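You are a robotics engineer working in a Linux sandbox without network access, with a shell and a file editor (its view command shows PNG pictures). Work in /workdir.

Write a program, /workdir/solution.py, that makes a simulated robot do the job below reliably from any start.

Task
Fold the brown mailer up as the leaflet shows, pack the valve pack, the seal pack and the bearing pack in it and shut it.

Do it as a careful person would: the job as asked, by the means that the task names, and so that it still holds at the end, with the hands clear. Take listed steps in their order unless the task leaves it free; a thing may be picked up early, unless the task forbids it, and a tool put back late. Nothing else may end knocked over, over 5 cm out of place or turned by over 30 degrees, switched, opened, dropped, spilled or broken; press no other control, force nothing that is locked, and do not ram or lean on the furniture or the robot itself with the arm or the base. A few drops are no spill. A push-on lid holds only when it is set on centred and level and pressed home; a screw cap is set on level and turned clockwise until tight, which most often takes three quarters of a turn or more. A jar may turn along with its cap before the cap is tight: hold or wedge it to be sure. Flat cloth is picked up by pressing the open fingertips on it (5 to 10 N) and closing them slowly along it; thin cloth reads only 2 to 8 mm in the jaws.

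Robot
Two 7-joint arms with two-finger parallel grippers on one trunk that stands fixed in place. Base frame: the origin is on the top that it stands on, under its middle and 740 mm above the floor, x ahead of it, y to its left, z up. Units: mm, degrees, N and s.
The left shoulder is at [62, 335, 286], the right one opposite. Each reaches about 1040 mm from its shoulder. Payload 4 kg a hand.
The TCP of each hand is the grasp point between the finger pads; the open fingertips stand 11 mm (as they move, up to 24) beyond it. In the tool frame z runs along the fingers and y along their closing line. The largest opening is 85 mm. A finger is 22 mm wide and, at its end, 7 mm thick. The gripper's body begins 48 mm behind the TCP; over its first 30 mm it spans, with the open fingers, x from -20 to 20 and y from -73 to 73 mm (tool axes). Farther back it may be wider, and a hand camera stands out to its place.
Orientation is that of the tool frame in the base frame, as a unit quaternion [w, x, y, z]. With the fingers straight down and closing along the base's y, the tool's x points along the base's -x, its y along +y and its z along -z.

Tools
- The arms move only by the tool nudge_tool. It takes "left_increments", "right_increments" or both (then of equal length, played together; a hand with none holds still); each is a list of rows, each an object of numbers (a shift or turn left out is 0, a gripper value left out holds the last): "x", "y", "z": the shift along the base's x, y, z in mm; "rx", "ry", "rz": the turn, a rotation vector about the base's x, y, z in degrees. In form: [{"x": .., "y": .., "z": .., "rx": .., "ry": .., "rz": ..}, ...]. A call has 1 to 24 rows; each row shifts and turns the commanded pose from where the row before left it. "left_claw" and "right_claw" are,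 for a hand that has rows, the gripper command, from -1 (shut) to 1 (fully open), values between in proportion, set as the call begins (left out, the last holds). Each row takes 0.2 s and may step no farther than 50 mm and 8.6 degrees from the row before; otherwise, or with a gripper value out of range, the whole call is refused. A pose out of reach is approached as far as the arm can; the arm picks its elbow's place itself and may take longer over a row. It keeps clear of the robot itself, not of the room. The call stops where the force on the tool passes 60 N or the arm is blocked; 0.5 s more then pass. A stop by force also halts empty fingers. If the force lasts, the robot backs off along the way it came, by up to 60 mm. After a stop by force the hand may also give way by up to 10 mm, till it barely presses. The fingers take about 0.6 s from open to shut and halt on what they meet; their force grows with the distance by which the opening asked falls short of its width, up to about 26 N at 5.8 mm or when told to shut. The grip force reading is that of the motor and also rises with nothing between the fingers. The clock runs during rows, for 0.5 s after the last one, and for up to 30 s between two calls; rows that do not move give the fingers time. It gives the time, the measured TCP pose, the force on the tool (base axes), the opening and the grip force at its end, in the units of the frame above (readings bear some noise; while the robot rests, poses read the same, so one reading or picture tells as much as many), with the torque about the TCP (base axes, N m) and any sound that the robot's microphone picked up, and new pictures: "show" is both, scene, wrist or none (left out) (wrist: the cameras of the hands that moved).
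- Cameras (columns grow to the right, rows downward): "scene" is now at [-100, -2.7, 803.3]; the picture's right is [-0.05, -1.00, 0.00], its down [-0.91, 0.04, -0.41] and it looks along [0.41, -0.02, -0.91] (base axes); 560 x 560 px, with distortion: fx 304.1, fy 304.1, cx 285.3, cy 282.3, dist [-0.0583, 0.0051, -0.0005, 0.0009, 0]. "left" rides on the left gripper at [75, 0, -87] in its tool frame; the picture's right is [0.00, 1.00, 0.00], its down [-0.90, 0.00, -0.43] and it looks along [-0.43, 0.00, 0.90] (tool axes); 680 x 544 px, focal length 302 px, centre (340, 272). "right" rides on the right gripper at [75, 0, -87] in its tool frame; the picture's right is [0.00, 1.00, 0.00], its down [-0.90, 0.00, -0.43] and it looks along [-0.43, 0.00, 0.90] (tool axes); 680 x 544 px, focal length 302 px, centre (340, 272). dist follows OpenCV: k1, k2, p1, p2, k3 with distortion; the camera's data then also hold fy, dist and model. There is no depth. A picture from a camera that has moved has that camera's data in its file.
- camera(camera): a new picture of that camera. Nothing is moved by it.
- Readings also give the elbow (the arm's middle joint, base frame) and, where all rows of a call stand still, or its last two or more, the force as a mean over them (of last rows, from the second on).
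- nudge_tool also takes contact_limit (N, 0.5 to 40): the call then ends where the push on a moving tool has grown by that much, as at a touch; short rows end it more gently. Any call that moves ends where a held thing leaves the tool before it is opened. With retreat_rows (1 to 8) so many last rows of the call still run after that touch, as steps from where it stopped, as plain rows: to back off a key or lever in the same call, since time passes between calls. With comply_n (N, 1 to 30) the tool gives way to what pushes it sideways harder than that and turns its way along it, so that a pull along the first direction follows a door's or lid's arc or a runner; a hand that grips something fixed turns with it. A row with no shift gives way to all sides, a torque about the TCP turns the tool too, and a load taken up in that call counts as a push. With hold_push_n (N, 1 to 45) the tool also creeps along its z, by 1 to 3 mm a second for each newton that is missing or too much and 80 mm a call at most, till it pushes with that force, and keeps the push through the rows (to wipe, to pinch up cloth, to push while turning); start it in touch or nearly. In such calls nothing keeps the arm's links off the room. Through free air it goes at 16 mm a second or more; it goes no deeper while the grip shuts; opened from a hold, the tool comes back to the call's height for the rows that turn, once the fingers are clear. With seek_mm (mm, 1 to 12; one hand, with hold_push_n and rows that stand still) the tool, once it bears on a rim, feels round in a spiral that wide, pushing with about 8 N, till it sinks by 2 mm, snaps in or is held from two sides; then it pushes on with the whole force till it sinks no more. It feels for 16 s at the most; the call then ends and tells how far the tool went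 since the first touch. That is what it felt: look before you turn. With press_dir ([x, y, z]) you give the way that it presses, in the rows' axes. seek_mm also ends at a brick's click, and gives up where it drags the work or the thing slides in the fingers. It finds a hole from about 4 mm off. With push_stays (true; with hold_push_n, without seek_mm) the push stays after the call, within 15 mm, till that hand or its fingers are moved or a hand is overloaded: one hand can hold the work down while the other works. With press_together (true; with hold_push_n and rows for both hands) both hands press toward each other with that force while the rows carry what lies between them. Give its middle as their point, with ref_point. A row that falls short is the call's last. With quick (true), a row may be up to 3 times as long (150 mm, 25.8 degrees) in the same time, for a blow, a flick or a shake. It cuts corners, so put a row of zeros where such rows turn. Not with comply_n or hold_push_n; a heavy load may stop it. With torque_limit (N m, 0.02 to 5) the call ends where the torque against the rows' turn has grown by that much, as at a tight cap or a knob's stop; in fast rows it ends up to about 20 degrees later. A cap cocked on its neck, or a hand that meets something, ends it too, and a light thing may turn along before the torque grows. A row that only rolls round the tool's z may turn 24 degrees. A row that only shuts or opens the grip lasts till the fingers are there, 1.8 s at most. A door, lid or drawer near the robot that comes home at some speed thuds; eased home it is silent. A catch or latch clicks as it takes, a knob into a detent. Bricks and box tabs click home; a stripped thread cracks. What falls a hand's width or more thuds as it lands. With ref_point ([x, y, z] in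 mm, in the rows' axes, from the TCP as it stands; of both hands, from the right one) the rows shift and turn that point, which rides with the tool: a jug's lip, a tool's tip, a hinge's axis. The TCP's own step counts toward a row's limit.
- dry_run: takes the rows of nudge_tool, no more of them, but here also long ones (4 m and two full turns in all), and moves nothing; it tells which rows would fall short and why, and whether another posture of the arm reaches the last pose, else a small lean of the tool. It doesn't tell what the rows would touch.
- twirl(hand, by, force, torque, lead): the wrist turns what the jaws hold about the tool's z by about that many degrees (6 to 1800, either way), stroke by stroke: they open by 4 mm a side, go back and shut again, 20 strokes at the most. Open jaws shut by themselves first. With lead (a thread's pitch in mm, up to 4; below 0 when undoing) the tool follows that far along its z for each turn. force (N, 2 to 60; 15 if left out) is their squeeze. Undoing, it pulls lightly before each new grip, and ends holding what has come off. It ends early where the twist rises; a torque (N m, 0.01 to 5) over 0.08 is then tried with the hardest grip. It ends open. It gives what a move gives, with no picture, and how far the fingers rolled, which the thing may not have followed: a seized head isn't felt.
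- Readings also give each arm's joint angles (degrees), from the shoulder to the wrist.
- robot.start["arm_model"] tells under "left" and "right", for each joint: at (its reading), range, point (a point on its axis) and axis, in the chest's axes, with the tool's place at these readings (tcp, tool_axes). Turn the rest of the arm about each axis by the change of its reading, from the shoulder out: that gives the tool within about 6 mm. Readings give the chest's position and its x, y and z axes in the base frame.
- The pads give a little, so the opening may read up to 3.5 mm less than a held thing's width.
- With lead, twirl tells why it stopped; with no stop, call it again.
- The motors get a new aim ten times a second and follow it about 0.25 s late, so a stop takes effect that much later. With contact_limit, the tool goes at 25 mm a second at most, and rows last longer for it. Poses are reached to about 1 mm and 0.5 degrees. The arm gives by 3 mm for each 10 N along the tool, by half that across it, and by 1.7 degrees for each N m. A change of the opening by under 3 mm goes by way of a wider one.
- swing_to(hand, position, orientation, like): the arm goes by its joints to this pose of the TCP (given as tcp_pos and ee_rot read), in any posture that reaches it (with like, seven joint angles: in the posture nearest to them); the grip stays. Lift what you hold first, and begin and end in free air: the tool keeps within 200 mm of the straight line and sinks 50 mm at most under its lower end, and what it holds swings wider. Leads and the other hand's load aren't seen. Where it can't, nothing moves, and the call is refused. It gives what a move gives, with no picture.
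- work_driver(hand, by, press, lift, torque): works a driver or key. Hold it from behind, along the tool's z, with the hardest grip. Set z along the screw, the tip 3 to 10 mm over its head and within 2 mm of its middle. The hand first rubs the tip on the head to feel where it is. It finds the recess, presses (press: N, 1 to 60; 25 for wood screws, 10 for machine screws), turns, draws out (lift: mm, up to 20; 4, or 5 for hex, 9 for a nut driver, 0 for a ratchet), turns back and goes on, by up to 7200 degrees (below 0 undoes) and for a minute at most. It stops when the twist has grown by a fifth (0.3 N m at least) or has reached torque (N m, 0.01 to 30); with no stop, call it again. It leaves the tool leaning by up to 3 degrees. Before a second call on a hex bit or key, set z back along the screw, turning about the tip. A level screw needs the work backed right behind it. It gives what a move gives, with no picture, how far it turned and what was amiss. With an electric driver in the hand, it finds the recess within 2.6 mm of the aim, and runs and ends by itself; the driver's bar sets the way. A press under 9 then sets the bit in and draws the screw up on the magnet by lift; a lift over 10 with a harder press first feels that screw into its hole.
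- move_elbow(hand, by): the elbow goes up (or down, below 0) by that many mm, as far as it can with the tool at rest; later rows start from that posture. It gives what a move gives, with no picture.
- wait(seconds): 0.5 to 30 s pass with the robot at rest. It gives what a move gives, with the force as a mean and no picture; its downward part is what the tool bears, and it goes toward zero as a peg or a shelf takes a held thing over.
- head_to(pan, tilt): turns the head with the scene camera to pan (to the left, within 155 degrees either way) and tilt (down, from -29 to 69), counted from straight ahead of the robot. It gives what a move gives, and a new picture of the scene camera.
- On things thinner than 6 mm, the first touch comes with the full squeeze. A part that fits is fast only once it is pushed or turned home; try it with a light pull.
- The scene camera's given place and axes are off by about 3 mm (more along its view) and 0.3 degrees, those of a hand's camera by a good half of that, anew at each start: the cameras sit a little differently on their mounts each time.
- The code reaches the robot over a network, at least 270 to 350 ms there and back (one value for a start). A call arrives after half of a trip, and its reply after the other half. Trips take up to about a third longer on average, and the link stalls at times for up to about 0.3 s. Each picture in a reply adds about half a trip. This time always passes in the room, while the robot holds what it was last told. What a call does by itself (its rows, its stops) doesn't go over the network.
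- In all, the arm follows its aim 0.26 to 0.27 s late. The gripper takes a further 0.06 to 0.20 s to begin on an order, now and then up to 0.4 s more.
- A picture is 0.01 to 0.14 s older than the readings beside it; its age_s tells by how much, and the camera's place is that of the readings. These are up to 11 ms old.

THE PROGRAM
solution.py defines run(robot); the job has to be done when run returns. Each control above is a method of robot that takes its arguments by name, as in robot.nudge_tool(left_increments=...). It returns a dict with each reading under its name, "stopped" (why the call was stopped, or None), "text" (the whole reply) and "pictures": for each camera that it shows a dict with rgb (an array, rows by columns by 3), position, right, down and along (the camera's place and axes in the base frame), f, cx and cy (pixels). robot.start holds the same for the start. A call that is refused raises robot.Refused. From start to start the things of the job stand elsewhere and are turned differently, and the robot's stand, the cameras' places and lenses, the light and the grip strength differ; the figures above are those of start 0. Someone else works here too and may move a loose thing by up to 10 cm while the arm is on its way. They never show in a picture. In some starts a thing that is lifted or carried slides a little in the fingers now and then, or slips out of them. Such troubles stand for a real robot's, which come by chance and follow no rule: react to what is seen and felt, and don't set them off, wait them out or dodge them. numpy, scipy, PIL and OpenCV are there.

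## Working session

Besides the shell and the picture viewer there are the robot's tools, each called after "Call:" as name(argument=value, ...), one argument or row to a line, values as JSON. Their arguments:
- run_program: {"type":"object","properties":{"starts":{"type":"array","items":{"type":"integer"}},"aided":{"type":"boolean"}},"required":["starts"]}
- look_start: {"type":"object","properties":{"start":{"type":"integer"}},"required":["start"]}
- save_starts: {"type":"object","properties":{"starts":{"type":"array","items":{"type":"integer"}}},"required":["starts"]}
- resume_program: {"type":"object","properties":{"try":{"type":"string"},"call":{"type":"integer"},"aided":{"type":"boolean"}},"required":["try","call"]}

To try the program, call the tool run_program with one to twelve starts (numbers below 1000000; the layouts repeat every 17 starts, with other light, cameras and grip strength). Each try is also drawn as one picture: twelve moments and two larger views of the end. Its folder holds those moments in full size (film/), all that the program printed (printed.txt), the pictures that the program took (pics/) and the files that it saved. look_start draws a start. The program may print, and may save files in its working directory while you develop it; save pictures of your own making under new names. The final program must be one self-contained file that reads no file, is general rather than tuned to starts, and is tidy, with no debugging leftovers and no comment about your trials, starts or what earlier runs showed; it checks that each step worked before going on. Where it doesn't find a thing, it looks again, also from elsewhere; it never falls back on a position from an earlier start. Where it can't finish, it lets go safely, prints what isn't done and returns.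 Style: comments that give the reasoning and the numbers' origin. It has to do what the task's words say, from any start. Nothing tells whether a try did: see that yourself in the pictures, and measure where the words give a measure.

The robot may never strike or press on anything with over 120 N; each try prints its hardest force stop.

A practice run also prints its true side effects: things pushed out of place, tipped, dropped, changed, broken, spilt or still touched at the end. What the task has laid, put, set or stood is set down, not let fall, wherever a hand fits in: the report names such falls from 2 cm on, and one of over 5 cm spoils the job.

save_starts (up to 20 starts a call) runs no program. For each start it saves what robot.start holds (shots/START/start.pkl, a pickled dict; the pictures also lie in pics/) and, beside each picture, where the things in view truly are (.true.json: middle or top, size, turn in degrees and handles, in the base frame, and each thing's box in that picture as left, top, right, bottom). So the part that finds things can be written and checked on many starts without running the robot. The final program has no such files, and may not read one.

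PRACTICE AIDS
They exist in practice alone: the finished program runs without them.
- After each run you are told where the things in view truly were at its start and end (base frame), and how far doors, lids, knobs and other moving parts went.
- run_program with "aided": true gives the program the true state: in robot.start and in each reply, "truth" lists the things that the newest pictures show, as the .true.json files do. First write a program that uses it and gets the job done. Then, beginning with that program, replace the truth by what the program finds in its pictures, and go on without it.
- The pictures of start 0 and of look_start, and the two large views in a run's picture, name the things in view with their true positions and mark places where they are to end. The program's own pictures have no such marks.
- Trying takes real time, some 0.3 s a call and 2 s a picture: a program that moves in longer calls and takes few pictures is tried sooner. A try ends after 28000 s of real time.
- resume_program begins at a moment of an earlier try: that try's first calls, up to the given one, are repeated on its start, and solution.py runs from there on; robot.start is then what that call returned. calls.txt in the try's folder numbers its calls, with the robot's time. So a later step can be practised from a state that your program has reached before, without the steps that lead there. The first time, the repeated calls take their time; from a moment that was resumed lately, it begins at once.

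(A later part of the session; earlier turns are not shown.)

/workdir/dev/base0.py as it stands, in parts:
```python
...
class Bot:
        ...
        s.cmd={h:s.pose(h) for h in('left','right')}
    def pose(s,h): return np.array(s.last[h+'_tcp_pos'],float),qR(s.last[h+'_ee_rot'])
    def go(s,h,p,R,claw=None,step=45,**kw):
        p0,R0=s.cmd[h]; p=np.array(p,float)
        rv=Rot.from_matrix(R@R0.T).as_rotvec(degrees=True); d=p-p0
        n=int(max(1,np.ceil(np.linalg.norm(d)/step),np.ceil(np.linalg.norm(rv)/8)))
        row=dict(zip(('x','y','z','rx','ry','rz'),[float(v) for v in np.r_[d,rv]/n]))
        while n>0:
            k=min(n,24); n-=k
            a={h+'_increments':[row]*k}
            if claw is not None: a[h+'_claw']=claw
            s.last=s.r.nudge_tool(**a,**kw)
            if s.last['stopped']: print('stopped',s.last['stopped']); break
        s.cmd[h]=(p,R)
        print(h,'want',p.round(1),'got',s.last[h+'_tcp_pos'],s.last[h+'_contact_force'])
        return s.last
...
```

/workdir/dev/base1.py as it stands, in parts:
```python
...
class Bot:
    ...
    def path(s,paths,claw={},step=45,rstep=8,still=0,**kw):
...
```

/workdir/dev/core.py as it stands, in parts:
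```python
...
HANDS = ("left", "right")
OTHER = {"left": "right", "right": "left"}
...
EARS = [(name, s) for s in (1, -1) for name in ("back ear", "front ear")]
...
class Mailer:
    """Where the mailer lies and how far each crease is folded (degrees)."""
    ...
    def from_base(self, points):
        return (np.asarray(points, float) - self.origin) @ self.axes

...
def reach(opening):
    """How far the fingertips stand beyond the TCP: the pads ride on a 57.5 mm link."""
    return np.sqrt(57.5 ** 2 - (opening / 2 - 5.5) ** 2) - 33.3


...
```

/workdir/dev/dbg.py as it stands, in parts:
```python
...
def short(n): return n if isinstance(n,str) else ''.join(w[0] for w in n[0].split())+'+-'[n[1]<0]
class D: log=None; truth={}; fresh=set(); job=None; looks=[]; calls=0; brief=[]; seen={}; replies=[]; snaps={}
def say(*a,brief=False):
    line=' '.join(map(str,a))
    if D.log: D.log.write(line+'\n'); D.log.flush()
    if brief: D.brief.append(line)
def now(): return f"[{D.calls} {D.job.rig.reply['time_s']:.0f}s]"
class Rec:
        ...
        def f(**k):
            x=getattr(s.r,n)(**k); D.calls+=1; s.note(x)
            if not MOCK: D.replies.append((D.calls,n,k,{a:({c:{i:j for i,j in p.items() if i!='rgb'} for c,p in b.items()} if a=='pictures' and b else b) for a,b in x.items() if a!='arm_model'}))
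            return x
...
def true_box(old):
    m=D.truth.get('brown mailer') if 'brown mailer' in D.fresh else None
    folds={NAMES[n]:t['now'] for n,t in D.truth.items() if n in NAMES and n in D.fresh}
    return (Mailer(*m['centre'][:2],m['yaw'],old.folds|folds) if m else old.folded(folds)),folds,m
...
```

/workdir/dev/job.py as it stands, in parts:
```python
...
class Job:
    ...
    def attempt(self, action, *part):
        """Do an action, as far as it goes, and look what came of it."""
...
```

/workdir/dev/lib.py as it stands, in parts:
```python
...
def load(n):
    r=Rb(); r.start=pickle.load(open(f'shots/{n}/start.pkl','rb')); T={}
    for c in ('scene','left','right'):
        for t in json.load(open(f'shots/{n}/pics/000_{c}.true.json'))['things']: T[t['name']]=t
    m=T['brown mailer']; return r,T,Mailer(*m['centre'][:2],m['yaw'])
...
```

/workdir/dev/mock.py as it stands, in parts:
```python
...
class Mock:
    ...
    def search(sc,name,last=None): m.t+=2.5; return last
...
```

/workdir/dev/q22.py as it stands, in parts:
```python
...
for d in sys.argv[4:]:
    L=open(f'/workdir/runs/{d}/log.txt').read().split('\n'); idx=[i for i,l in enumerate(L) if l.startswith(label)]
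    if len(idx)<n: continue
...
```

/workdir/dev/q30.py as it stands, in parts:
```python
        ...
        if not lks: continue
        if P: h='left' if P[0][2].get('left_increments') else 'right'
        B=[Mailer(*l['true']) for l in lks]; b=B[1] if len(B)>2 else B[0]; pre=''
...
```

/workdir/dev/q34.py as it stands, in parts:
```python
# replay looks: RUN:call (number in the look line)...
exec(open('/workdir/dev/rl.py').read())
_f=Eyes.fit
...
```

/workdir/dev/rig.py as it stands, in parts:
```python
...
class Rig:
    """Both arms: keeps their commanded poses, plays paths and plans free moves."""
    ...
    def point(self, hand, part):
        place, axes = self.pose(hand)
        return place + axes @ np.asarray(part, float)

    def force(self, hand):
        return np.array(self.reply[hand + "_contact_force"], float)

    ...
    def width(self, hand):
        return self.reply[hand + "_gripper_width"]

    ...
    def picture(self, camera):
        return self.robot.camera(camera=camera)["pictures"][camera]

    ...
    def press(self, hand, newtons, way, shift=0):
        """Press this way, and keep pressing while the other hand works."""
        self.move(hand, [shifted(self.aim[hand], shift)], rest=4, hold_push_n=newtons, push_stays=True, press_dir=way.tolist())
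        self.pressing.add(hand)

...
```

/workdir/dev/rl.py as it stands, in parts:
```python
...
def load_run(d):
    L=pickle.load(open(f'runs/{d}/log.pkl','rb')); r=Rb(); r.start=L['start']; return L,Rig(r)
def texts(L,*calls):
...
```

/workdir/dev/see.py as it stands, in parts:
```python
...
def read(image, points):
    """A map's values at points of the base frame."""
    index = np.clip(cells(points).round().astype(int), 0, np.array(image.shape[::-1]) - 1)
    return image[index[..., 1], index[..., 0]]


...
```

```bash
cd /workdir; sed -n 224,300p dev/plans.py; sed -n 421,527p dev/plans.py
```

```text
ROLL_JAWS = (44.0, 30.0, 18.0, 9.3)
# Shares of the way at which an inner wall is bent in, and then half the angle between it and the outer wall.
BENDING, CLOSING = (0, 0.25, 0.5, 0.7, 0.87), (45, 38, 32, 27, 24, 22)


def rolls(box, s):
    """An inner wall rolled over: the upper finger bends it in, then the jaws slide down over both walls and close.

    While it bends the wall, the finger keeps to one spot, 35 mm from the crease, and follows the
    way that the two creases take by themselves; sliding, it would drag the box along.
    The hand ends leaning along the wall, so that the edge of its palm can press the wall's top."""
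    outer, roll = box.folds["outer", s], box.folds["top", s] + box.folds["inner", s]
    way = [(outer - 8, roll - 12), *((outer + share * (90 - outer), roll + share ** 1.8 * (92 - roll)) for share in BENDING)]
    lid = box.points(without=[n for n in PANELS if n not in ("lid", "tuck", ("wing", s))])
    wide, plans = ROLL_JAWS[0], []
    for first, last in itertools.product((-8, -16, -28), (-36, -40)):
        def astride(jaws, half, back):
            """Both fingertips on the V of the upright outer wall and the inner wall."""
            leg = (jaws / 2 - 3.15 - HINGE_W * cos(half)) / sin(half) if half else 50
            top = np.array([s * (FLOOR_U - 3.15 * cos(half)), 0, 65.2 + 3.15 * sin(half)])
            point = top + (leg * cos(half) - HINGE_W * sin(half)) * lean(s * half)[:, 2]
            return put(point - (8 + 0.8 * (back - first)) * V, turn(V, s * half) @ lean(0, back, -V), reach(jaws) * W)

        axes, poses = astride(wide, CLOSING[0], first)[1], []
        tip = np.array([(x, -np.sign(s * axes[0, 1]) * (wide / 2 + y), reach(wide)) for x in (-PAD_X, PAD_X) for y in (0, PAD_T)])
        for state in (box.folded(side_folds(s, *folds)) for folds in way):
            normal = state.panel(("inner", s))[0][:, 2]
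            depth = tip @ axes.T @ normal
            point = state.on(("inner", s), (s * (TOP_U + 35), -8, 0)) - (depth.max() - depth.mean()) * normal
            poses.append(put(point, axes, tip.mean(0)))
        poses += [astride(wide, half, back) for half, back in zip(CLOSING, np.linspace(first, last, len(CLOSING)))]
        poses += [astride(jaws, np.degrees(np.arcsin(max(jaws / 2 - 4.65, 0) / 46)).round(1), last) for jaws in ROLL_JAWS[1:]]
        if clears(poses, wide, [lid] * len(poses)) and above_table(poses, wide, 4):
            plans.append(Plan(poses, wide, abs(first + 8) / 6 + abs(last + 36) / 3))
    return plans


def tuck_holds(box):
    """The upright lid held by its tuck flap and pressed down, so that the box stays put."""
    return [Plan([*plan.poses, plan.poses[-1]], GRIP_JAWS, plan.cost, jaws=(GRIP_JAWS, GRIP_JAWS, 0), newtons=12)
            for plan in grips([box], "tuck")]


RIM_W, RIM_JAWS = 66.7, 62.0


def rim_holds():
    """The box pressed down by two fingertips on the outer edge of a side wall's top.

    From a lean of 26 degrees on, the block on the hand's back is out of the lid's way. Friction holds up to 25 degrees,
    both under the fingers and under the box, so the press slants inward by half the lean."""
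    plans = []
    for s, v, out in itertools.product((1, -1), (14, -10), (26, 30)):
        pose = put((s * 103, v, RIM_W + 7 * sin(out)), lean(s * out, 0, s * U), (-PAD_X, 0, reach(RIM_JAWS)))
        plans.append(Plan([shifted(pose, 14 * W), shifted(pose, W)], RIM_JAWS, (out - 26) / 2 - v / 10, lean(s * out / 2)[:, 2], (RIM_JAWS,) * 2, 32))
    return plans


def lid_down(box):
    """How far the lid is down from upright; the back wall's own lean counts too."""
    return box.folds["back"] + box.folds["lid"] - 90


def with_lid(box, down):
    return box.folded({"lid": down + 90 - box.folds["back"]})


def lid_pushes(box, down, rest):
    """The lid pushed so far down by the shut fingers on its outside, and let up again to where it will rest."""
    angles = (lid_down(box) - 12, *np.linspace(lid_down(box), down, 9), (down + rest) / 2, rest - 12)
    plans = []
    for u, out, back, camera in itertools.product((0, 35, -35), (0, 14, -14), (0, 12), CAMERAS):
        poses = [against(with_lid(box, a), "lid", (u, LID_V - 24), lean(out, back * (1 - a / 45), camera)) for a in angles]
        if fingers_first(poses[1], box, "lid"):
            plans.append(Plan(poses, 0, abs(u) / 20 + abs(out) / 4))
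    return plans

def overfolding(box):
    holding = holds([box.folded({"front": 141})], [(u, v) for v in (15, 30) for u in (45, -45, 75, -75)])
    return Step(wall_pushes(box), holding, {"front": 80})


def ear_folding(box, ear):
    """The sweep also pushes the ear's wall a little farther up."""
    wall = PANELS[ear][0]
    holding = side_holds(ear[1], [box.folded({ear: a}) for a in (120, 150)])
    return Step(ear_sweeps(box, *ear), holding, {ear: 78, wall: max(box.folds[wall], min(box.folds[wall] + 4, 76))})


ROLL_LEFT = 18


def outer_lifting(box, s):
    """The outer wall lifted by the inner one, which hangs on it.

    Wide jaws take in an inner wall that is up to 18 degrees flatter than the grip, and so the hand stays off the table."""
    outer = box.folds["outer", s]
    roll = max(box.folds["top", s] + box.folds["inner", s], 58 - outer)
    states = [box.folded(side_folds(s, max(a, outer), np.interp(a, (45, 96), (roll, ROLL_LEFT)))) for a in (*range(0, 97, 8), 80, 65, 50)]
    holding = side_holds(s, [box.folded(side_folds(s, 90, 135))])
    return Step(grips(states, ("inner", s), jaws=52.0), holding, side_folds(s, 47, 46))


UPRIGHT = {"front": 90, "back": 90}


def rolling(box, s):
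    """The first side that is rolled locks both long walls upright; till then the other hand keeps them so."""
    if not box.rolled():
        holding = ear_holds(box, -s)
    else:
        holding = side_holds(s, [box.folded(side_folds(s, 90, a)) for a in (90, 135)])
    locked = UPRIGHT | {ear: 90 for ear in EARS if ear[1] == s} | side_folds(s, 90, 180)
    return Step(rolls(box.folded({"back": 92}), s), holding, locked)


def wing_folding(box, s):
    return Step(wing_sweeps(box, s), tuck_holds(box), {("wing", s): 86})


def tuck_folding(box):
    """The hand that bends the tuck flap draws the lid back meanwhile, to have room to turn."""
    tucks, lids = (*range(10, 111, 10), 90, 70, 55), (*np.linspace(-2, -22, 11), -18, -14, -10)
    states = [box.folded({"tuck": max(tuck, box.folds["tuck"]), "lid": lid}) for tuck, lid in zip(tucks, lids)]
    return Step(grips([box, *states], "tuck", (0, 20, -20, 40, -40, 55, -55)), rim_holds(), {"tuck": 55, "lid": -5})


def lid_lowering(box, down=82, rest=45):
    """At 82 degrees the wings are in and the tuck flap is just over the front wall."""
    return Step(lid_pushes(box, down, rest), rim_holds(), {"lid": with_lid(box, rest).folds["lid"]})


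def shutting(box):
    return Step(shuttings(box), rim_holds(), {"lid": with_lid(box, 91).folds["lid"], "tuck": 88})


def rehearsal():
    """The steps that are done at the work place, each with the mailer as it should be before it."""
    box = Mailer(0, 0, 0, {"front": 58, "back": 69})
    for step, *part in [(overfolding,), *((ear_folding, ear) for ear in EARS),
                        (prising_up, ("inner", 1)), (outer_lifting, 1), (prising_up, ("inner", -1)), (outer_lifting, -1),
                        (rolling, 1), (rolling, -1), (wing_folding, 1), (wing_folding, -1), (tuck_folding,), (lid_lowering,), (shutting,)]:
        step = step(box, *part)
        yield box, step
        box = box.folded(step.folds)


# ------------------------------------------------------- moving the packs
# Pack frame: origin under its middle, x along it, z up.

# Place along the box and the hand's lean there. The knuckles are wider than the
# room beside the side walls, so the outer two packs are set down on their inner
# edge; the narrowest goes between them last.
BERTHS = {"valve pack": (-58, 20), "seal pack": (57, -20), "bearing pack": (-1, 0)}


def berth(box, name, width):
    """The pose of a pack as it touches the box's floor."""
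    u, tilt = BERTHS[name]
    edge = np.sign(tilt) * width / 2 * U
    return box.place((edge - turn(V, tilt) @ edge + (u, -3, CARD), turn(V, tilt) @ turn(W, 90)))


def stowed(pack, box):
    """Whether a pack lies in the box, clear of where the wings and the tuck flap go down."""
    u, v, _ = box.from_base(pack.corners()).T
    return abs(u).max() < 90 and -54 < v.min() and v.max() < 70


def grasps(pack):
    """Ways to grip a pack across its width, or lengthwise if it is short, as poses in its own frame."""
    length, width, height = pack.size
    plans = []
    for (across, spin), tilt, camera in itertools.product(((width, 0), (length, 90)), (0, 15, -15, 30, -30, 45, -45), (U, -U)):
        axes = turn(W, spin) @ turn(V, tilt) @ frame(-W, camera)
        pose = put((0, 0, max(height - 11, 1 + PAD_X * sin(abs(tilt)))), axes, reach(across) * W)
        if across < 65:
            plans.append(Plan([pose], min(across + 26, 85), abs(tilt) / 3 + spin / 30, jaws=(across,)))
    return plans


def within(outer, pose):
    """A pose that is given in the frame of another, in the base frame."""
    return outer[0] + outer[1] @ pose[0], outer[1] @ pose[1]
```

```bash
cd /workdir; sed -n '/the mailer$/,/^class Mailer/p' dev/core.py | head -90; awk '/^roll 1/{p=1} p' runs/055_start83/log.txt | cut -c1-200 | grep -v elbow | head -34
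```

```text
# -------------------------------------------------------------- the mailer
# Mailer frame: origin under the floor's middle, u along the floor, v toward
# the lid, w up. Outlines are those of the flat blank in mm, measured in
# rectified hand-camera pictures. The card is 3 mm thick and bends about its
# middle layer.

CARD = 3.0
HINGE_W = CARD / 2
FLOOR_U, FLOOR_V = 108.0, 66.5
WALL_U, FRONT_V, BACK_V = 105.3, 129.5, 129.2
OUTER_U, TOP_U, INNER_U = 171.7, 178.0, 239.0
LID_U, LID_V, WING_U, TUCK_V = 97.0, 259.0, 150.7, 315.5


def mirrored(half):
    return half + [(-u, v) for u, v in half[::-1]]


def make_panels():
    """name: (parent, point on the crease, axis that folds it inward, outline).

    The floor's own angle tips the whole mailer about the back wall's crease."""
    panels = {
        "floor": (None, (0, FLOOR_V), -U, mirrored([(FLOOR_U, -FLOOR_V), (FLOOR_U, FLOOR_V)])),
        "front": ("floor", (0, -FLOOR_V), -U, mirrored(
            [(4, -120.3), (8.5, -124), (10, -FRONT_V), (WALL_U, -FRONT_V), (WALL_U, -FLOOR_V)])),
        "back": ("floor", (0, FLOOR_V), U, mirrored([(WALL_U, FLOOR_V), (WALL_U, BACK_V)])),
        "lid": ("back", (0, BACK_V), U, mirrored([(LID_U, BACK_V), (LID_U, LID_V)])),
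        "tuck": ("lid", (0, LID_V), U, mirrored(
            [(92.5, LID_V), (92.5, 298), (90, 306.5), (84, 313), (76, TUCK_V)])),
    }
    ear = [(WALL_U, 70.3), (163.5, 70.3), (167.3, 74), (167.3, 111.5), (143, 124.5), (WALL_U, 127.3)]
    tabs = [(INNER_U, 22.5), (242, 24.5), (242, 45.5), (INNER_U, 47.5)]
    inner = [(INNER_U, 60.7), (TOP_U, 63.2)]
    sides = {
        "front ear": ("front", WALL_U, [(u, -v) for u, v in ear]),
        "back ear": ("back", WALL_U, ear),
        "outer": ("floor", FLOOR_U, [(FLOOR_U, -67.5), (OUTER_U, -67.5), (OUTER_U, 67.5), (FLOOR_U, 67.5)]),
        "top": ("outer", OUTER_U, [(OUTER_U, -63.3), (TOP_U, -63.3), (TOP_U, 63.3), (OUTER_U, 63.3)]),
        "inner": ("top", TOP_U, [(u, -v) for u, v in (tabs + inner)[::-1]] + tabs + inner),
        "wing": ("lid", LID_U, [(LID_U, 131.5), (110, 135), (125, 146), (138, 162), (WING_U, 186),
                                (WING_U, 233.5), (LID_U, 251.5)]),
    }
    for s in (1, -1):
        for name, (parent, at, outline) in sides.items():
            parent = parent if parent in panels else (parent, s)
            panels[name, s] = (parent, (s * at, 0), -s * V, [(s * u, v) for u, v in outline])
    return panels


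def fill(outline, pitch):
    """Points on a flat outline and inside it, about pitch apart, in the middle layer."""
    ring = np.array(outline, np.float32)
    points = [a + (b - a) * t for a, b in zip(ring, np.roll(ring, -1, 0))
              for t in np.arange(0, 1, 1 / np.ceil(np.linalg.norm(b - a) / pitch))]
    low, high = ring.min(0), ring.max(0)
    points += [(u, v) for u in np.arange(low[0], high[0], pitch) for v in np.arange(low[1], high[1], pitch)
               if cv2.pointPolygonTest(ring, (float(u), float(v)), True) > pitch / 2]
    return np.column_stack([np.array(points), np.full(len(points), HINGE_W)])


def rim(outline, pitch):
    """Points along a flat outline, clear of its corners, and the way along it at each."""
    ring = np.column_stack([outline, np.full(len(outline), HINGE_W)])
    sides = [(a, b - a, int(np.linalg.norm(b - a) / pitch)) for a, b in zip(ring, np.roll(ring, -1, 0))]
    return np.array([(a + side * (k + 0.5) / n, unit(side)) for a, side, n in sides for k in range(n)]).swapaxes(0, 1)


PANELS = make_panels()
EARS = [(name, s) for s in (1, -1) for name in ("back ear", "front ear")]
PANEL_POINTS = {name: fill(panel[3], 10) for name, panel in PANELS.items()}
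PANEL_RIMS = {name: rim(panel[3], 6) for name, panel in PANELS.items()}


def line_of(name):
    """A panel and those that it hangs on."""
    return [name, *line_of(PANELS[name][0])] if name else []


class Mailer:
roll 1 [271 526s]
    [272 529s] l[49. -7. 11.] F[-0.3 -1.1  0.2] w0.0
    [273 533s] l[195.  -9.  55.] F[ 0.3  0.8 -0.7] w43.2 r[-119.    1.   81.] F[0.3 0.1 0.6] w83.6
  way[274 534s] 25 left lean(45,-8,-v)@[193.  -8.  55.] hold lean(-0,-0,+u)@[-97.   0.  48.]
  look[277 536s] (339,-4,89) shift 1 edges 513 stray 0.023 n2 cpu 1.6 o+=46 i+=54 o-=45 i-=54~6
    [278 540s] r[-117.    3.   66.] F[-0.5 -0.6  5.8] w84.5
    [279 542s] r[-110.    1.   61.] F[-1.1  0.5  6. ] w62.4
    [280 543s] r[-101.    0.   56.] F[-1.8  0.5  6.9] w45.1
    [281 545s] r[-97.  -1.  52.] F[-0.7  0.1  8. ] w34.3
    [282 547s] r[-96.  -1.  50.] F[ 0.9 -0.2 10.4] w34.5
  look[285 548s] (339,-4,89) shift 1 edges 330 stray 0.020 n2 cpu 2.2 front=91 back=91 o+=33 i+=54 fe-=106~4 be-=106~4 i-=56~4
    [286 555s] l[94. -8. 57.] F[ 4.2 -0.2  4.1] w44.6
    [287 558s] l[87. 15. 27.] F[-1.1  0.5  0.9] w43.8
    [289 561s] l[93. 14. 24.] F[-1.8  1.2  3.3] w31.0
    [289 561s] l[93. 14. 24.] F[-1.8  1.2  3.3] w31.0
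    [290 562s] l[ 90.  -3. 105.] F[ 0.8  0.3 -0.1] w59.7
    [291 564s] r[-102.    2.   42.] F[-0.1  0.1 -0.2] w44.7
    [292 566s] r[-109.    3.   48.] F[ 0.9 -0.8  0. ] w61.5
    [293 567s] r[-117.    4.   51.] F[0.9 0.3 0.4] w83.6
    [294 568s] r[-117.    3.   68.] F[-0.2  0.3  0.1] w83.6
  !! Slip the box has slipped from under the other hand [294 568s]
  look[297 570s] (326,-17,96) shift 34 edges 99 stray 0.048 n10 cpu 10.0 front=60 back=102 fe+=78~4 be+=78~4 o+=67 t+=-28~10 i+=51~10 fe-=78~3 be-=78~4 o-=49 i-=29~3
    [298 584s] l[ 238. -152.  267.] F[ 0.5  0.2 -0.6] w60.4 r[ -30. -106.   54.] F[-0.5  0.3  0.6] w29.8
  look[302 587s] (468,176,33) shift 344 edges 28 stray 0.214 n8 cpu 8.2 front=61 back=84 o+=67~7 t+=-21~12 i+=42~13 i-=18~7
roll 1 [302 587s]
  approach failed: the arms find no way to work together 6 6 []
  !! Slip the arms find no way to work together [302 587s]
  look[305 598s] (469,175,33) shift 1 edges 27 stray 0.214 n8 cpu 7.8 o+=66~9 t+=-22~13 i+=41~14 o-=53 i-=20~7
stand_back [305 598s]
    [306 610s] l[ 20.  65. 271.] F[-0.2  0.   0. ] w60.4 r[-244. -338.  268.] F[ 0.1  0.8 -0.4] w29.8
  look[309 611s] (469,175,34) shift 2 edges 24 stray 0.242 n8 cpu 9.0 o+=65~9 t+=-23~13 i+=40~14 i-=20~9
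roll 1 [309 611s]
  approach failed: the arms find no way to work together 6 6 []
  !! Slip the arms find no way to work together [309 611s]
```

```bash
cd /workdir; cat > dev/q38.py <<'E'
# the holder during the first roll
exec(open('/workdir/dev/rl.py').read())
import re
for d in sys.argv[1:]:
    d=os.path.basename(d.rstrip('/')); 
    try: L=pickle.load(open(f'runs/{d}/log.pkl','rb'))
    except Exception: continue
    t=open(f'runs/{d}/log.txt').read()
    m=re.search(r'^roll 1 \[(\d+)',t,re.M)
    if not m: continue
    c0=int(m.group(1)); R={c:(n,k,x) for c,n,k,x in L['replies']}
    c=next((c for c in range(c0,c0+40) if c in R and R[c][1].get('push_stays')),None)
    if not c: continue
    h='left' if 'left_increments' in R[c][1] else 'right'; o=OTHER[h]
    lk=[l for l in L['looks'] if l['call']<=c-4][-1]; b=Mailer(*lk['fit']); lk2=[l for l in L['looks'] if l['call']>=c][0]; b2=Mailer(*lk2['fit'])
    z=R[c][2][h+'_tcp_pos'][2]; s=f"{d[1:]:12} f{b.folds['front']:.0f} b{b.folds['back']:.0f}>{b2.folds['front']:.0f},{b2.folds['back']:.0f} j0 {R[c-4][2][h+'_gripper_width']:.0f} ask {(R[c-1][1].get(h+'_claw',0)+1)*42.5:.0f} z{z:.0f}"
    n=0
    for q in range(c,c+14):
        if q in R and R[q][0]=='nudge_tool' and n<5:
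            x=R[q][2]; n+=1
            s+=f" | {x[h+'_tcp_pos'][2]-z:+.1f} w{x[h+'_gripper_width']:.0f} {np.round(np.array(x[h+'_contact_force'])@b.axes).astype(int)}".replace('  ',' ')
            if n in (2,3): s+=f"{np.round(np.array(x[o+'_contact_force'])@b.axes).astype(int)}".replace('  ',' ')
    print(s)
E
python3 dev/q38.py runs/05[345]_start*
```

```text
53_start34   f71 b66>92,91 j0 82 ask 34 z74 | +0.0 w36 [ 0 0 10] | -1.6 w37 [ 0 0 11][3 1 2] | -1.7 w37 [ 0 -1 12][-1 0 1] | -1.8 w37 [-2 0 12] | -1.8 w37 [ 0 0 11]
53_start36   f71 b66>91,91 j0 82 ask 34 z75 | +0.0 w35 [-1 0 12] | -2.6 w36 [ 0 0 10][2 1 1] | -2.8 w36 [-1 -1 12][ 0 -1 2] | -3.0 w36 [ 0 -2 12] | -2.9 w36 [-1 -1 11]
53_start38   f70 b66>93,91 j0 84 ask 34 z72 | +0.0 w36 [-1 0 12] | -0.4 w36 [ 0 0 10][6 1 3] | -0.5 w36 [-1 0 10][0 0 1] | -0.6 w36 [-2 -1 10] | -0.8 w36 [-1 0 12]
53_start39   f49 b72>76,89 j0 85 ask 35 z71 | +0.0 w38 [ 0 -1 10] | -6.8 w51 [ 0 -1 2][0 1 1] | -6.3 w75 [1 0 0][0 0 0] | -8.3 w85 [0 1 0] | +9.6 w85 [0 0 0]
53_start42   f71 b71>92,91 j0 78 ask 34 z71 | +0.0 w37 [0 1 9] | -0.8 w37 [-1 0 9][ 4 -2 1] | -0.9 w37 [ 0 0 11][ 1 -1 2] | -0.8 w37 [-1 0 12] | -0.7 w37 [ 0 0 10]
53_start44   f71 b66>93,91 j0 82 ask 34 z73 | +0.0 w34 [-1 -2 11] | -0.1 w34 [ 0 -2 11][2 1 1] | -0.1 w34 [ 0 0 11][-1 -2 2] | -0.2 w34 [-1 -1 10] | -0.3 w34 [ 0 -1 10]
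53_start45   f69 b71>91,91 j0 79 ask 34 z72 | +0.0 w33 [-3 -1 10] | +0.0 w33 [-1 -1 10][1 0 2] | -0.1 w32 [-1 0 9][0 0 2] | -0.2 w32 [ 0 0 10] | -0.1 w32 [ 0 0 10]
53_start46   f70 b66>92,91 j0 84 ask 34 z74 | +0.0 w36 [ 0 -1 10] | -1.1 w36 [ 0 0 10][0 0 2] | -1.1 w36 [-1 1 10][ 0 -2 2] | -1.0 w36 [-1 0 10] | -1.0 w36 [-1 -1 10]
53_start47   f71 b70>94,91 j0 80 ask 34 z74 | +0.0 w34 [-2 0 10] | -0.2 w34 [ 0 1 10][ 0 -1 1] | -0.1 w34 [-1 0 10][-1 -1 1] | -0.1 w34 [ 0 0 10] | -0.5 w34 [-1 -1 11]
53_start48   f71 b66>92,91 j0 82 ask 34 z74 | +0.0 w34 [-1 -1 11] | -0.1 w34 [-1 0 11][ 3 -1 1] | -0.1 w35 [-1 -1 10][-1 0 1] | -0.1 w35 [ 1 -1 10] | -0.2 w35 [ 0 -1 11]
54_start52   f69 b72>91,91 j0 77 ask 34 z73 | +0.0 w36 [-2 0 10] | -1.8 w36 [ 0 2 12][ 2 0 -1] | -2.1 w36 [ 0 0 10][1 0 0] | -2.6 w36 [ 0 0 11] | -2.8 w36 [-1 0 10]
54_start54   f69 b77>93,95 j0 71 ask 34 z73 | +0.0 w36 [0 0 7] | -0.5 w36 [-1 -1 11][5 0 3] | -0.9 w36 [-3 -2 11][ 3 -1 3] | -1.0 w35 [-1 -1 11] | -1.0 w35 [-1 -2 12]
54_start56   f70 b70>94,90 j0 78 ask 34 z74 | +0.0 w38 [1 0 9] | -1.4 w38 [-1 0 10][0 2 2] | -2.4 w38 [-1 -1 13][ 3 -2 2] | -2.5 w38 [-1 0 12] | -2.5 w38 [ 0 0 10]
54_start57   f70 b68>91,93 j0 83 ask 34 z73 | +0.0 w34 [ 1 0 11] | -1.7 w34 [ 0 1 10][1 0 2] | -1.5 w34 [-1 -1 10][1 0 2] | -1.6 w34 [ 0 1 10] | -1.6 w34 [ 1 -1 10]
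54_start58   f70 b66>93,91 j0 82 ask 34 z74 | +0.0 w34 [-1 0 12] | -0.2 w34 [-1 -2 11][3 0 0] | -1.0 w34 [ 1 0 10][ 2 -2 0] | -1.3 w34 [-1 0 10] | -1.3 w34 [ 0 -1 11]
54_start59   f71 b66>92,91 j0 82 ask 34 z75 | +0.0 w36 [ 0 0 10] | +0.0 w36 [-1 0 10][-1 -1 1] | -0.9 w36 [ 1 -1 10][0 1 0] | +2.9 w46 [ 0 -1 4] | +6.0 w61 [-1 -1 4]
54_start60   f70 b66>93,91 j0 83 ask 34 z74 | +0.0 w36 [ 0 1 11] | +0.0 w36 [-1 0 12][ 3 -1 3] | -0.2 w36 [-1 0 9][ 1 -2 2] | -0.2 w37 [ 0 0 11] | -0.3 w37 [ 0 0 12]
54_start61   f70 b66>94,91 j0 86 ask 34 z75 | +0.0 w37 [ 0 0 12] | -0.2 w37 [-1 0 11][3 0 2] | -0.3 w36 [-1 0 8][-1 -1 2] | -0.7 w37 [-1 0 12] | -0.7 w37 [ 1 -1 11]
54_start63   f69 b66>92,91 j0 87 ask 34 z73 | +0.0 w36 [-1 0 11] | -1.2 w36 [ 0 0 10][0 0 3] | -1.2 w36 [ 0 0 10][0 0 1] | -1.4 w36 [-2 0 12] | -1.4 w36 [-1 0 12]
54_start64   f69 b71>93,90 j0 78 ask 34 z74 | +0.0 w35 [-2 -1 10] | -0.2 w35 [-1 -1 10][4 1 4] | -0.5 w35 [-1 0 9][3 0 3] | -1.1 w35 [ 0 0 10] | -1.1 w35 [-1 -1 10]
54_start65   f70 b65>92,91 j0 84 ask 34 z73 | +0.0 w35 [-1 -1 12] | -0.1 w35 [-1 -2 11][1 2 2] | -0.2 w35 [ 0 -1 12][1 1 2] | -0.3 w35 [-1 -1 12] | -0.5 w35 [-2 -1 10]
54_start66   f70 b66>93,91 j0 84 ask 34 z75 | +0.0 w37 [ 0 -1 10] | -0.4 w37 [-1 -2 11][2 0 3] | -0.9 w37 [-1 -1 11][ 1 -1 3] | -1.0 w37 [ 0 0 12] | -0.8 w37 [ 0 0 12]
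55_start68   f70 b66>93,91 j0 87 ask 34 z74 | +0.0 w36 [ 0 -1 12] | +0.0 w36 [-1 -1 13][ 3 -1 3] | -0.3 w36 [ 0 -1 9][ 3 -3 3] | -0.6 w37 [ 0 -1 11] | -0.5 w37 [ 0 0 11]
55_start71   f72 b66>92,91 j0 82 ask 34 z73 | +0.0 w34 [ 0 0 10] | -1.0 w34 [ 0 0 10][ 2 -1 4] | -4.0 w37 [-1 1 8][ 0 -1 1] | -4.6 w36 [ 0 -1 10] | -4.6 w36 [ 0 0 10]
55_start72   f71 b66>92,91 j0 84 ask 34 z75 | +0.0 w37 [ 0 0 12] | -0.1 w37 [-1 0 11][0 0 1] | -0.3 w37 [-1 -1 10][ 1 -2 1] | -0.4 w37 [ 0 -1 10] | -0.5 w37 [ 0 -2 11]
55_start73   f68 b72>92,88 j0 78 ask 34 z76 | +0.0 w35 [ 1 -1 10] | -1.4 w35 [ 0 -1 10][1 0 2] | -4.7 w36 [ 1 -1 10][ 3 -1 3] | -4.9 w37 [-1 -2 10] | -4.9 w37 [ 0 -1 9]
55_start74   f70 b67>92,90 j0 82 ask 34 z71 | +0.0 w36 [-1 -1 10] | -0.1 w36 [-1 -1 9][1 0 2] | -0.8 w36 [ 0 0 11][ 3 -2 3] | -0.9 w36 [-1 -1 10] | -0.9 w36 [ 0 -1 11]
55_start75   f72 b66>92,81 j0 80 ask 34 z71 | +0.0 w33 [-2 -1 10] | -12.2 w36 [1 2 0][0 0 2] | -18.7 w35 [0 0 0][0 0 0] | -7.2 w43 [ 0 -1 0] | -4.7 w59 [ 0 0 -1]
55_start76   f70 b71>91,91 j0 79 ask 34 z70 | +0.0 w36 [ 2 0 10] | -1.5 w37 [-1 0 10][-1 0 2] | -2.4 w37 [-1 1 10][ 0 -1 3] | -2.5 w37 [ 0 0 10] | -2.5 w37 [-1 0 10]
55_start79   f71 b66>92,91 j0 73 ask 34 z74 | +0.0 w35 [-2 -1 9] | -0.5 w35 [-1 0 11][5 0 5] | -1.0 w35 [-1 0 10][-1 -1 2] | -1.1 w35 [-1 0 11] | -1.1 w35 [-1 0 10]
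55_start81   f69 b70>93,90 j0 79 ask 34 z75 | +0.0 w32 [-1 0 10] | -1.6 w33 [-1 -1 10][ 0 -1 2] | -1.6 w33 [ 0 -1 11][ 1 -1 3] | -1.6 w33 [-1 0 12] | -1.8 w33 [ 0 -1 11]
55_start83   f69 b66>91,91 j0 84 ask 34 z73 | +0.0 w34 [ 1 0 10] | -1.0 w35 [-1 1 10][4 0 4] | -7.8 w27 [-1 0 8][-1 0 1] | -19.2 w35 [0 0 1] | -19.1 w35 [ 0 0 -1]
55_start84   f70 b66>92,91 j0 84 ask 34 z74 | +0.0 w36 [ 0 0 11] | -0.9 w36 [0 0 9][4 0 4] | -1.9 w36 [ 0 0 11][-3 -1 5] | -1.9 w36 [ 0 0 12] | -1.8 w36 [-1 1 12]
```

```bash
cd /workdir; sed -n '/^class Rig/,$p' dev/rig.py
```

```text
class Rig:
    """Both arms: keeps their commanded poses, plays paths and plans free moves."""

    def __init__(self, robot):
        self.robot, self.reply = robot, robot.start
        self.arms = {h: Arm(robot.start, h) for h in HANDS}
        self.aim = {h: self.commanded(h) for h in HANDS}
        self.opening = {h: 85.0 for h in HANDS}
        self.obstacles = [post_gap]
        self.pressing, self.gripping, self.laden = set(), set(), set()

    # -- readings

    def pose(self, hand):
        w, x, y, z = self.reply[hand + "_ee_rot"]
        return np.array(self.reply[hand + "_tcp_pos"], float), Rotation.from_quat([x, y, z, w]).as_matrix()

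    def point(self, hand, part):
        place, axes = self.pose(hand)
        return place + axes @ np.asarray(part, float)

    def force(self, hand):
        return np.array(self.reply[hand + "_contact_force"], float)

    def commanded(self, hand):
        """Where the hand is aimed: a load pushes it back by 0.3 mm a newton along the tool and half that across it."""
        place, axes = self.pose(hand)
        force = self.force(hand) @ axes
        return place - axes @ (force * (0.15, 0.15, 0.3)) * (np.linalg.norm(force) > 3), axes

    def width(self, hand):
        return self.reply[hand + "_gripper_width"]

    def joint_places(self, hand):
        start = self.robot.start
        model = start["arm_model"][hand]
        points, axes = np.array(model["point"], float), np.array(model["axis"], float)
        for k, angle in enumerate(np.subtract(self.reply[hand + "_joint angles"], model["at"])):
            spin = turn(unit(axes[k]), angle)
            points[k:], axes[k:] = (points[k:] - points[k]) @ spin.T + points[k], axes[k:] @ spin.T
        return points @ np.array(start["chest axes"]) + start["chest position"]

    def picture(self, camera):
        return self.robot.camera(camera=camera)["pictures"][camera]

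    def turn_head(self, pan, tilt):
        self.reply = self.robot.head_to(pan=float(pan), tilt=float(tilt))
        return self.reply["pictures"]["scene"]

    def wait(self, seconds):
        self.reply = self.robot.wait(seconds=seconds)

    # -- plain moves

    def play(self, paths, grip=None, step=45.0, swivel=8.0, rest=0, **options):
        """Run the hands through their poses side by side. Tells what stopped them, if anything did."""
        hands = list(paths)
        rows, at = [], {h: self.aim[h] for h in hands}
        for k in range(max(map(len, paths.values()))):
            goal = {h: paths[h][min(k, len(paths[h]) - 1)] for h in hands}
            n = int(max(1, *np.ceil([np.divide(gap(at[h], goal[h]), (step, swivel)).max() - 1e-6 for h in hands])))
            rows += [{h: between(at[h], goal[h], t / n) for h in hands} for t in range(1, n + 1)]
            at = goal
        rows += rows[-1:] * rest
        self.opening.update(grip or {})
        self.pressing -= set(hands)
        claws = {h + "_claw": float(np.clip(mm / 42.5 - 1, -1, 1)) for h, mm in (grip or {}).items()}
        while rows:
            steps = {h: increments([self.aim[h]] + [row[h] for row in rows[:24]]) for h in hands}
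            self.reply = self.robot.nudge_tool(**{h + "_increments": steps[h] for h in hands}, **claws, **options)
            why = self.reply["stopped"] or "out of reach" * ("out of reach" in self.reply["text"])
            self.aim.update({h: self.commanded(h) if why or "hold_push_n" in options else rows[:24][-1][h] for h in hands})
            # Card that slips from between open fingers also counts as a held thing that is lost.
            if "left the tool" in why and not self.gripping & set(hands):
                done = int(re.search(r"row (\d+)", why)[1])
                return self.play({h: [row[h] for row in rows[done:] or rows[-1:]] for h in hands}, **options)
            if why:
                return why
            del rows[:24]
        return ""

    def move(self, hand, poses, grip=None, **options):
        return self.play({hand: poses}, None if grip is None else {hand: grip}, **options)

    def stroke(self, hand, poses, grip=None, **options):
        """A move that nothing should stop."""
        if why := self.move(hand, poses, grip, **options):
            raise Slip(why)

    def settle(self, hand):
        """In free air the reading is the truth: the next rows then make up for what the arm is off by."""
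        self.aim[hand] = self.pose(hand)

    def press(self, hand, newtons, way, shift=0):
        """Press this way, and keep pressing while the other hand works."""
        self.move(hand, [shifted(self.aim[hand], shift)], rest=4, hold_push_n=newtons, push_stays=True, press_dir=way.tolist())
        self.pressing.add(hand)

    def brace(self, hand, newtons, way, against=0):
        """An arm that presses also pushes sideways, by up to 17 N. Shift it, at 1.5 N a mm, till it only leans against this push."""
        for _ in range(2):
            wrong = (self.force(hand) + newtons * way - against) * (1, 1, 0)
            if np.linalg.norm(wrong) > 4.5:
                self.press(hand, newtons, way, wrong / 1.5)

    def lift_off(self, hand, mm=13):
        """A pressing hand is aimed 12 mm or more into the table and would drag the card along: it lifts straight up first."""
        for _ in range(3):
            self.aim[hand] = self.commanded(hand)
            self.move(hand, [shifted(self.pose(hand), mm * W)])
            if np.linalg.norm(self.force(hand)) < 3:
                break
        self.settle(hand)

    def raise_elbow(self, hand, within=60):
        """The elbow wanders as the hand moves; the plans assume it at its highest."""
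        arm = self.arms[hand]
        for least in (within, 90):
            off = arm.elbow(arm.joints(self.pose(hand))) - self.reply[hand + "_elbow"]
            if np.linalg.norm(off) > least:
                with contextlib.suppress(self.robot.Refused):
                    self.reply = self.robot.move_elbow(hand=hand, by=float(max(off[2], 0) + 25))

    def take_posture(self, hand, within):
        """Swing to the posture that the plans assume, unless all joints are within so many degrees of it."""
        place, axes = self.pose(hand)
        joints = self.arms[hand].joints((place, axes))
        if abs(wrap(joints - self.reply[hand + "_joint angles"])).max() > within:
            x, y, z, w = Rotation.from_matrix(axes).as_quat().tolist()
            with contextlib.suppress(self.robot.Refused):
                self.reply = self.robot.swing_to(hand=hand, position=place.tolist(), orientation=[w, x, y, z], like=joints.tolist())
                self.settle(hand)

    # -- planning

    def survey(self, hand, path, opening):
        """Room (mm) to the joint limits and the fixed things at each pose of a stacked path, and the arm's balls."""
        arm = self.arms[hand]
        q = arm.joints(path)
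        room, balls = arm.slack(q), arm.balls(path, q, opening)
        for obstacle in self.obstacles:
            room = np.minimum(room, (obstacle(balls[..., 6:, :3]) - balls[..., 6:, 3]).min(-1))
        # The hand and its camera against both arms' feet and shoulders.
        for foot in self.arms.values():
            off = balls[..., 20:, :3] - foot.shoulder
            off[..., 2] = np.maximum(off[..., 2], 0)
            room = np.minimum(room, (np.linalg.norm(off, axis=-1) - balls[..., 20:, 3] - 55).min(-1))
        return room, balls

    def margins(self, hand, path, opening, other, cloud):
        """At each pose of a stacked path: room for the arm, its gap to the other arm, two to the cloud, one to the table."""
        room, balls = self.survey(hand, path, opening)
        gaps = np.array([hand_and_jaws_gap(pose, opening, cloud) for pose in zip(*path)])
        if hand in self.laden:
            # A pack lies within 48 mm of the fingertips.
            gaps[:, 1] = cdist(path[0] + path[1] @ END, cloud).min(1) - 48
        return np.column_stack([room, ball_gap(balls, other), gaps, hand_corners(path, opening)[..., 2].min(1)])

    def free_path(self, hand, start, goal, other, cloud, opening):
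        """A way that clears the card, the room and the other arm; None if none is found."""
        arm, ends = self.arms[hand], stack([start, goal])
        at_ends = np.vstack([self.margins(hand, stack([end]), opening, other, cloud) for end in (start, goal)]) - 2.5
        if at_ends[1, 1] < -2.5:
            return None

        def free(path, tight=True):
            """How many poses in a row are clear. The two ends are given, so less is asked near them."""
            away = cdist(path[0], ends[0])[..., None]
            more = np.maximum(0.15 * (away - 45), 0.4 * (away - 10) * (0, 0, 1, 1, 0) * (not tight))
            least = np.minimum((at_ends + np.maximum(more, 0)).min(1), (10, 15, 15, 15, 35))
            return np.argmin([*(self.margins(hand, path, opening, other, cloud) >= least).all(1), False])

        @functools.cache
        def way_out(end, height):
            pose = (start, goal)[end]
            for mm in (0, 60, 140):
                out = drawn(pose, mm)
                path = refine([pose, out, shifted(out, max(0, height - out[0][2]) * W)], 15, 8)
                if free(stack(path)) == len(path):
                    return path

        def advance(a, b, tight=True):
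            """The clear part of the straight way between two sets of joint angles, and whether that is all of it."""
            line = np.linspace(a, b, 2 + int(np.abs((b - a) * JOINT_MM).sum() / 25))
            count = 0
            for k in range(0, len(line), 8):
                count += free(arm.pose(line[k:k + 8]), tight)
                if count < min(k + 8, len(line)):
                    break
            return line[:max(count, 1)], count == len(line)

        # As a person would: out, up, across and down. The arm cuts corners by some 10 mm, so tight ways come last.
        for tight, height in itertools.product((False, True), (0, 120, 160, 200, 290, 360)):
            if (up := way_out(0, height)) and (down := way_out(1, height)):
                line, whole = advance(arm.joints(up[-1]), arm.joints(down[-1]), tight)
                if whole:
                    return thin(up + list(zip(*arm.pose(line))) + down[::-1])
        line = detour(arm, *arm.joints(ends), advance)
        return None if line is None else thin([start, *zip(*arm.pose(line)), goal])

    def can_carry(self, hand, start, goal, other, cloud):
        """Whether there is a way for a hand with a pack in it while the other hand is at that pose."""
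        self.laden.add(hand)
        path = self.free_path(hand, start, goal, self.survey(OTHER[hand], stack([other]), 85)[1], cloud, 60)
        self.laden.remove(hand)
        return path is not None

    def route(self, goals, cloud, grip):
        """Moves that bring one hand or both through free air to their goals; None if there are none."""
        wide = {h: max(self.opening[h], grip.get(h, 0), round(self.width(h)) * (h in self.laden)) for h in HANDS}
        balls = lambda h, path: self.survey(h, stack(path), wide[h])[1]
        for legs in self.orders(goals):
            at, paths = {h: self.pose(h) for h in HANDS}, []
            at.update({h: shifted(at[h], 13 * W) for h, _ in legs if h in self.pressing})
            for h, goal in legs:
                path = self.free_path(h, at[h], goal, balls(OTHER[h], [at[OTHER[h]]]), cloud, wide[h])
                if path is None:
                    break
                at[h] = goal
                paths.append((h, path))
            else:
                break
        else:
            return None
        moves = []
        while paths:
            (a, one), *paths = paths
            moves.append({a: one[1:]})
            if paths and paths[0][0] != a:
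                b, two = paths[0]
                first, second = balls(a, one), balls(b, two)
                # Start the second arm as early as it stays clear of the first.
                for wait in range(0, len(one), 2):
                    if all(ball_gap(first[min(k, len(one) - 1)], second[min(k - wait, len(two) - 1)]) > 15
                           for k in range(wait + 1, len(one) + 1)):
                        moves[-1][b] = (two[:1] * wait + two)[1:]
                        del paths[0]
                        break
        return moves

    def cramped(self, hand, poses):
        """Whether the elbow comes within 250 mm of a fixed thing."""
        arm = self.arms[hand]
        return min(obstacle(arm.elbow(arm.joints(stack(poses)))).min() for obstacle in self.obstacles) < 250

    def legs(self, paths):
        """The paths in parts, after each of which the elbows are seen to. They stray most while the forearm rolls."""
        shares = np.full(max(map(len, paths.values())), 1 / 20)
        for h, path in paths.items():
            roll = abs(np.diff(self.arms[h].joints(stack([self.aim[h], *path]))[:, 4]))
            shares[:len(path)] = np.maximum(shares[:len(path)], roll / (25 if self.cramped(h, path) else 70))
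        part = (np.cumsum(shares) - shares) // 1
        for k in np.unique(part):
            rows = np.flatnonzero(part == k)
            yield {h: path[rows[0]:rows[-1] + 1] for h, path in paths.items() if path[rows[0]:]}

    def follow(self, moves, grip):
        """False if the robot itself ended the way early, as it does when an elbow has strayed toward the other arm."""
        for paths in moves:
            for h in self.pressing & set(paths):
                self.lift_off(h)
            for leg in self.legs(paths):
                stopped = self.play(leg, {h: mm for h, mm in grip.items() if h in leg})
                for h in leg:
                    self.raise_elbow(h, 35 if self.cramped(h, paths[h]) else 60)
                    if self.pose(h)[0][2] > 250 and not self.laden:
                        self.take_posture(h, 90)
                if re.search("force|blocked|left the tool", stopped):
                    raise Slip(stopped)
                if stopped:
                    return False
            for h in paths:
                self.settle(h)
        return True

    def go(self, goals, cloud, grip=None):
        """Route and follow. False if there is no way."""
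        for _ in range(3):
            moves = self.route(goals, cloud, grip or {})
            if moves is None:
                return False
            if self.follow(moves, grip or {}):
                return True
            for hand in set(HANDS) - self.pressing - (self.gripping - self.laden):
                self.raise_elbow(hand, 25)
        return False

    def orders(self, goals):
        """Orders in which the hands can go: directly, or with one of them drawn back first."""
        yield from itertools.permutations(goals.items())
        for h in HANDS:
            if (h not in self.pressing | self.gripping or h in goals) and (aside := self.parked(h)):
                rest = [(o, pose) for o, pose in goals.items() if o != h]
                yield [(h, aside), *rest, *([(h, goals[h])] if h in goals else [])]

    def overhead(self, hand, bearing, far=400, height=290):
        """Pointing down, the camera outermost; the bearing counts from its own shoulder, away from the other arm.

        Any nearer, the upper arm would stand upright, and there the arm may change its posture."""
        shoulder = self.arms[hand].shoulder
        out = heading(bearing * np.sign(shoulder[1]))
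        return shoulder * (1, 1, 0) + far * out + height * W, frame(-W, out)

    def parked(self, hand, busy=None):
        return next(self.asides(hand, busy), None)

    def asides(self, hand, busy):
        """Poses high up and out of the way of the room and of the balls that the other arm will fill."""
        arm = self.arms[hand]
        for bearing in (-13, 20, 50, -40, 80, 120):
            joints = arm.joints(self.overhead(hand, bearing))
            joints[6] = np.clip(arm.joints(self.aim[hand])[6], -100, 100)
            room, balls = self.survey(hand, arm.pose(joints[None]), 85)
            if room[0] > 10 and (busy is None or ball_gap(balls, busy)[0] > 20):
                yield arm.pose(joints)


def detour(arm, start, goal, advance):
    """Joint angles round what is in the way: random trees grow from both ends till they meet, then corners are cut."""
    dice = np.random.default_rng(0)
    trees = [[[start]], [[goal]]]

    def grow(tree, aim):
        way = min(tree, key=lambda way: np.abs((way[-1] - aim) * JOINT_MM).sum())
        line, whole = advance(way[-1], aim)
        if len(line) > 1:
            tree.append(way + [line[-1]])
        return way + [line[-1]], whole

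    for k in range(300):
        own, far = trees[k % 2], trees[1 - k % 2]
        place, axes = arm.pose(own[dice.integers(len(own))][-1])
        swivel = Rotation.from_rotvec(dice.normal(0, dice.uniform(0, 0.4), 3)).as_matrix()
        place = place + dice.normal(0, 110, 3) + max(300 - place[2], 0) * W * dice.uniform(0, 1.2)
        count = len(own)
        out, _ = grow(own, arm.joints((place, swivel @ axes)))
        if len(own) == count:
            continue
        back, whole = grow(far, out[-1])
        if whole:
            corners = (out + back[::-1])[::1 if k % 2 == 0 else -1]
            lines = []
            while len(corners) > 1:
                n = next((n for n in range(len(corners) - 1, 1, -1) if advance(corners[0], corners[n])[1]), 1)
                lines.append(np.linspace(corners[0], corners[n], 30))
                corners = corners[n:]
            return np.vstack(lines)


def thin(path):
    """Drop poses from a fine path so that the rest are about one full row apart."""
    out, last = [path[0]], 0
    for k in range(1, len(path) - 1):
        shift, angle = gap(out[-1], path[k + 1])
        extra = sum(gap(a, b)[0] for a, b in zip(path[last:k + 1], path[last + 1:])) - shift
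        if shift > 45 or angle > 8 or extra > 3:
            out.append(path[k])
            last = k
    return out + [path[-1]]
```

```bash
cd /workdir; cat > dev/x1.py <<'E'

def _exp(j):
    old=Rig.stroke
    def truth(s,tag):
        h=[h for h in HANDS if h in s.pressing][0]
        D.fresh=set(); s.picture(h); s.picture('scene'); T,f,m=true_box(j.scene.box)
        say('  T',tag,now(),np.round([T.x,T.y,T.yaw],1),'tilt',m and m['tilt'],{short(n):round(a) for n,a in f.items() if n in('front','back') or n in EARS and n[1]<0 or n[0] in('outer','inner') and n[1]>0},'tip',T.from_base(s.point(h,(0,0,reach(s.width(h))))).round(1),'w',s.width(h),s.force(h)@T.axes)
    def stroke(s,hand,poses,grip=None,**k):
        if s.pressing and len(poses)>3:
            truth(s,'before')
            for p in poses: old(s,hand,[p],grip,**k); truth(s,'')
        else: old(s,hand,poses,grip,**k)
    Rig.stroke=stroke
    j.attempt(j.roll,1)
RESUME=('055_start83',271,_exp)
E
sh dev/b.sh dev/x1.py dev/dbg.py; cat dev/b.sh
```

```text
cd /workdir; cat dev/core.py dev/rig.py dev/see.py dev/scene.py dev/plans.py dev/place.py dev/job.py "$@" > solution.py
```

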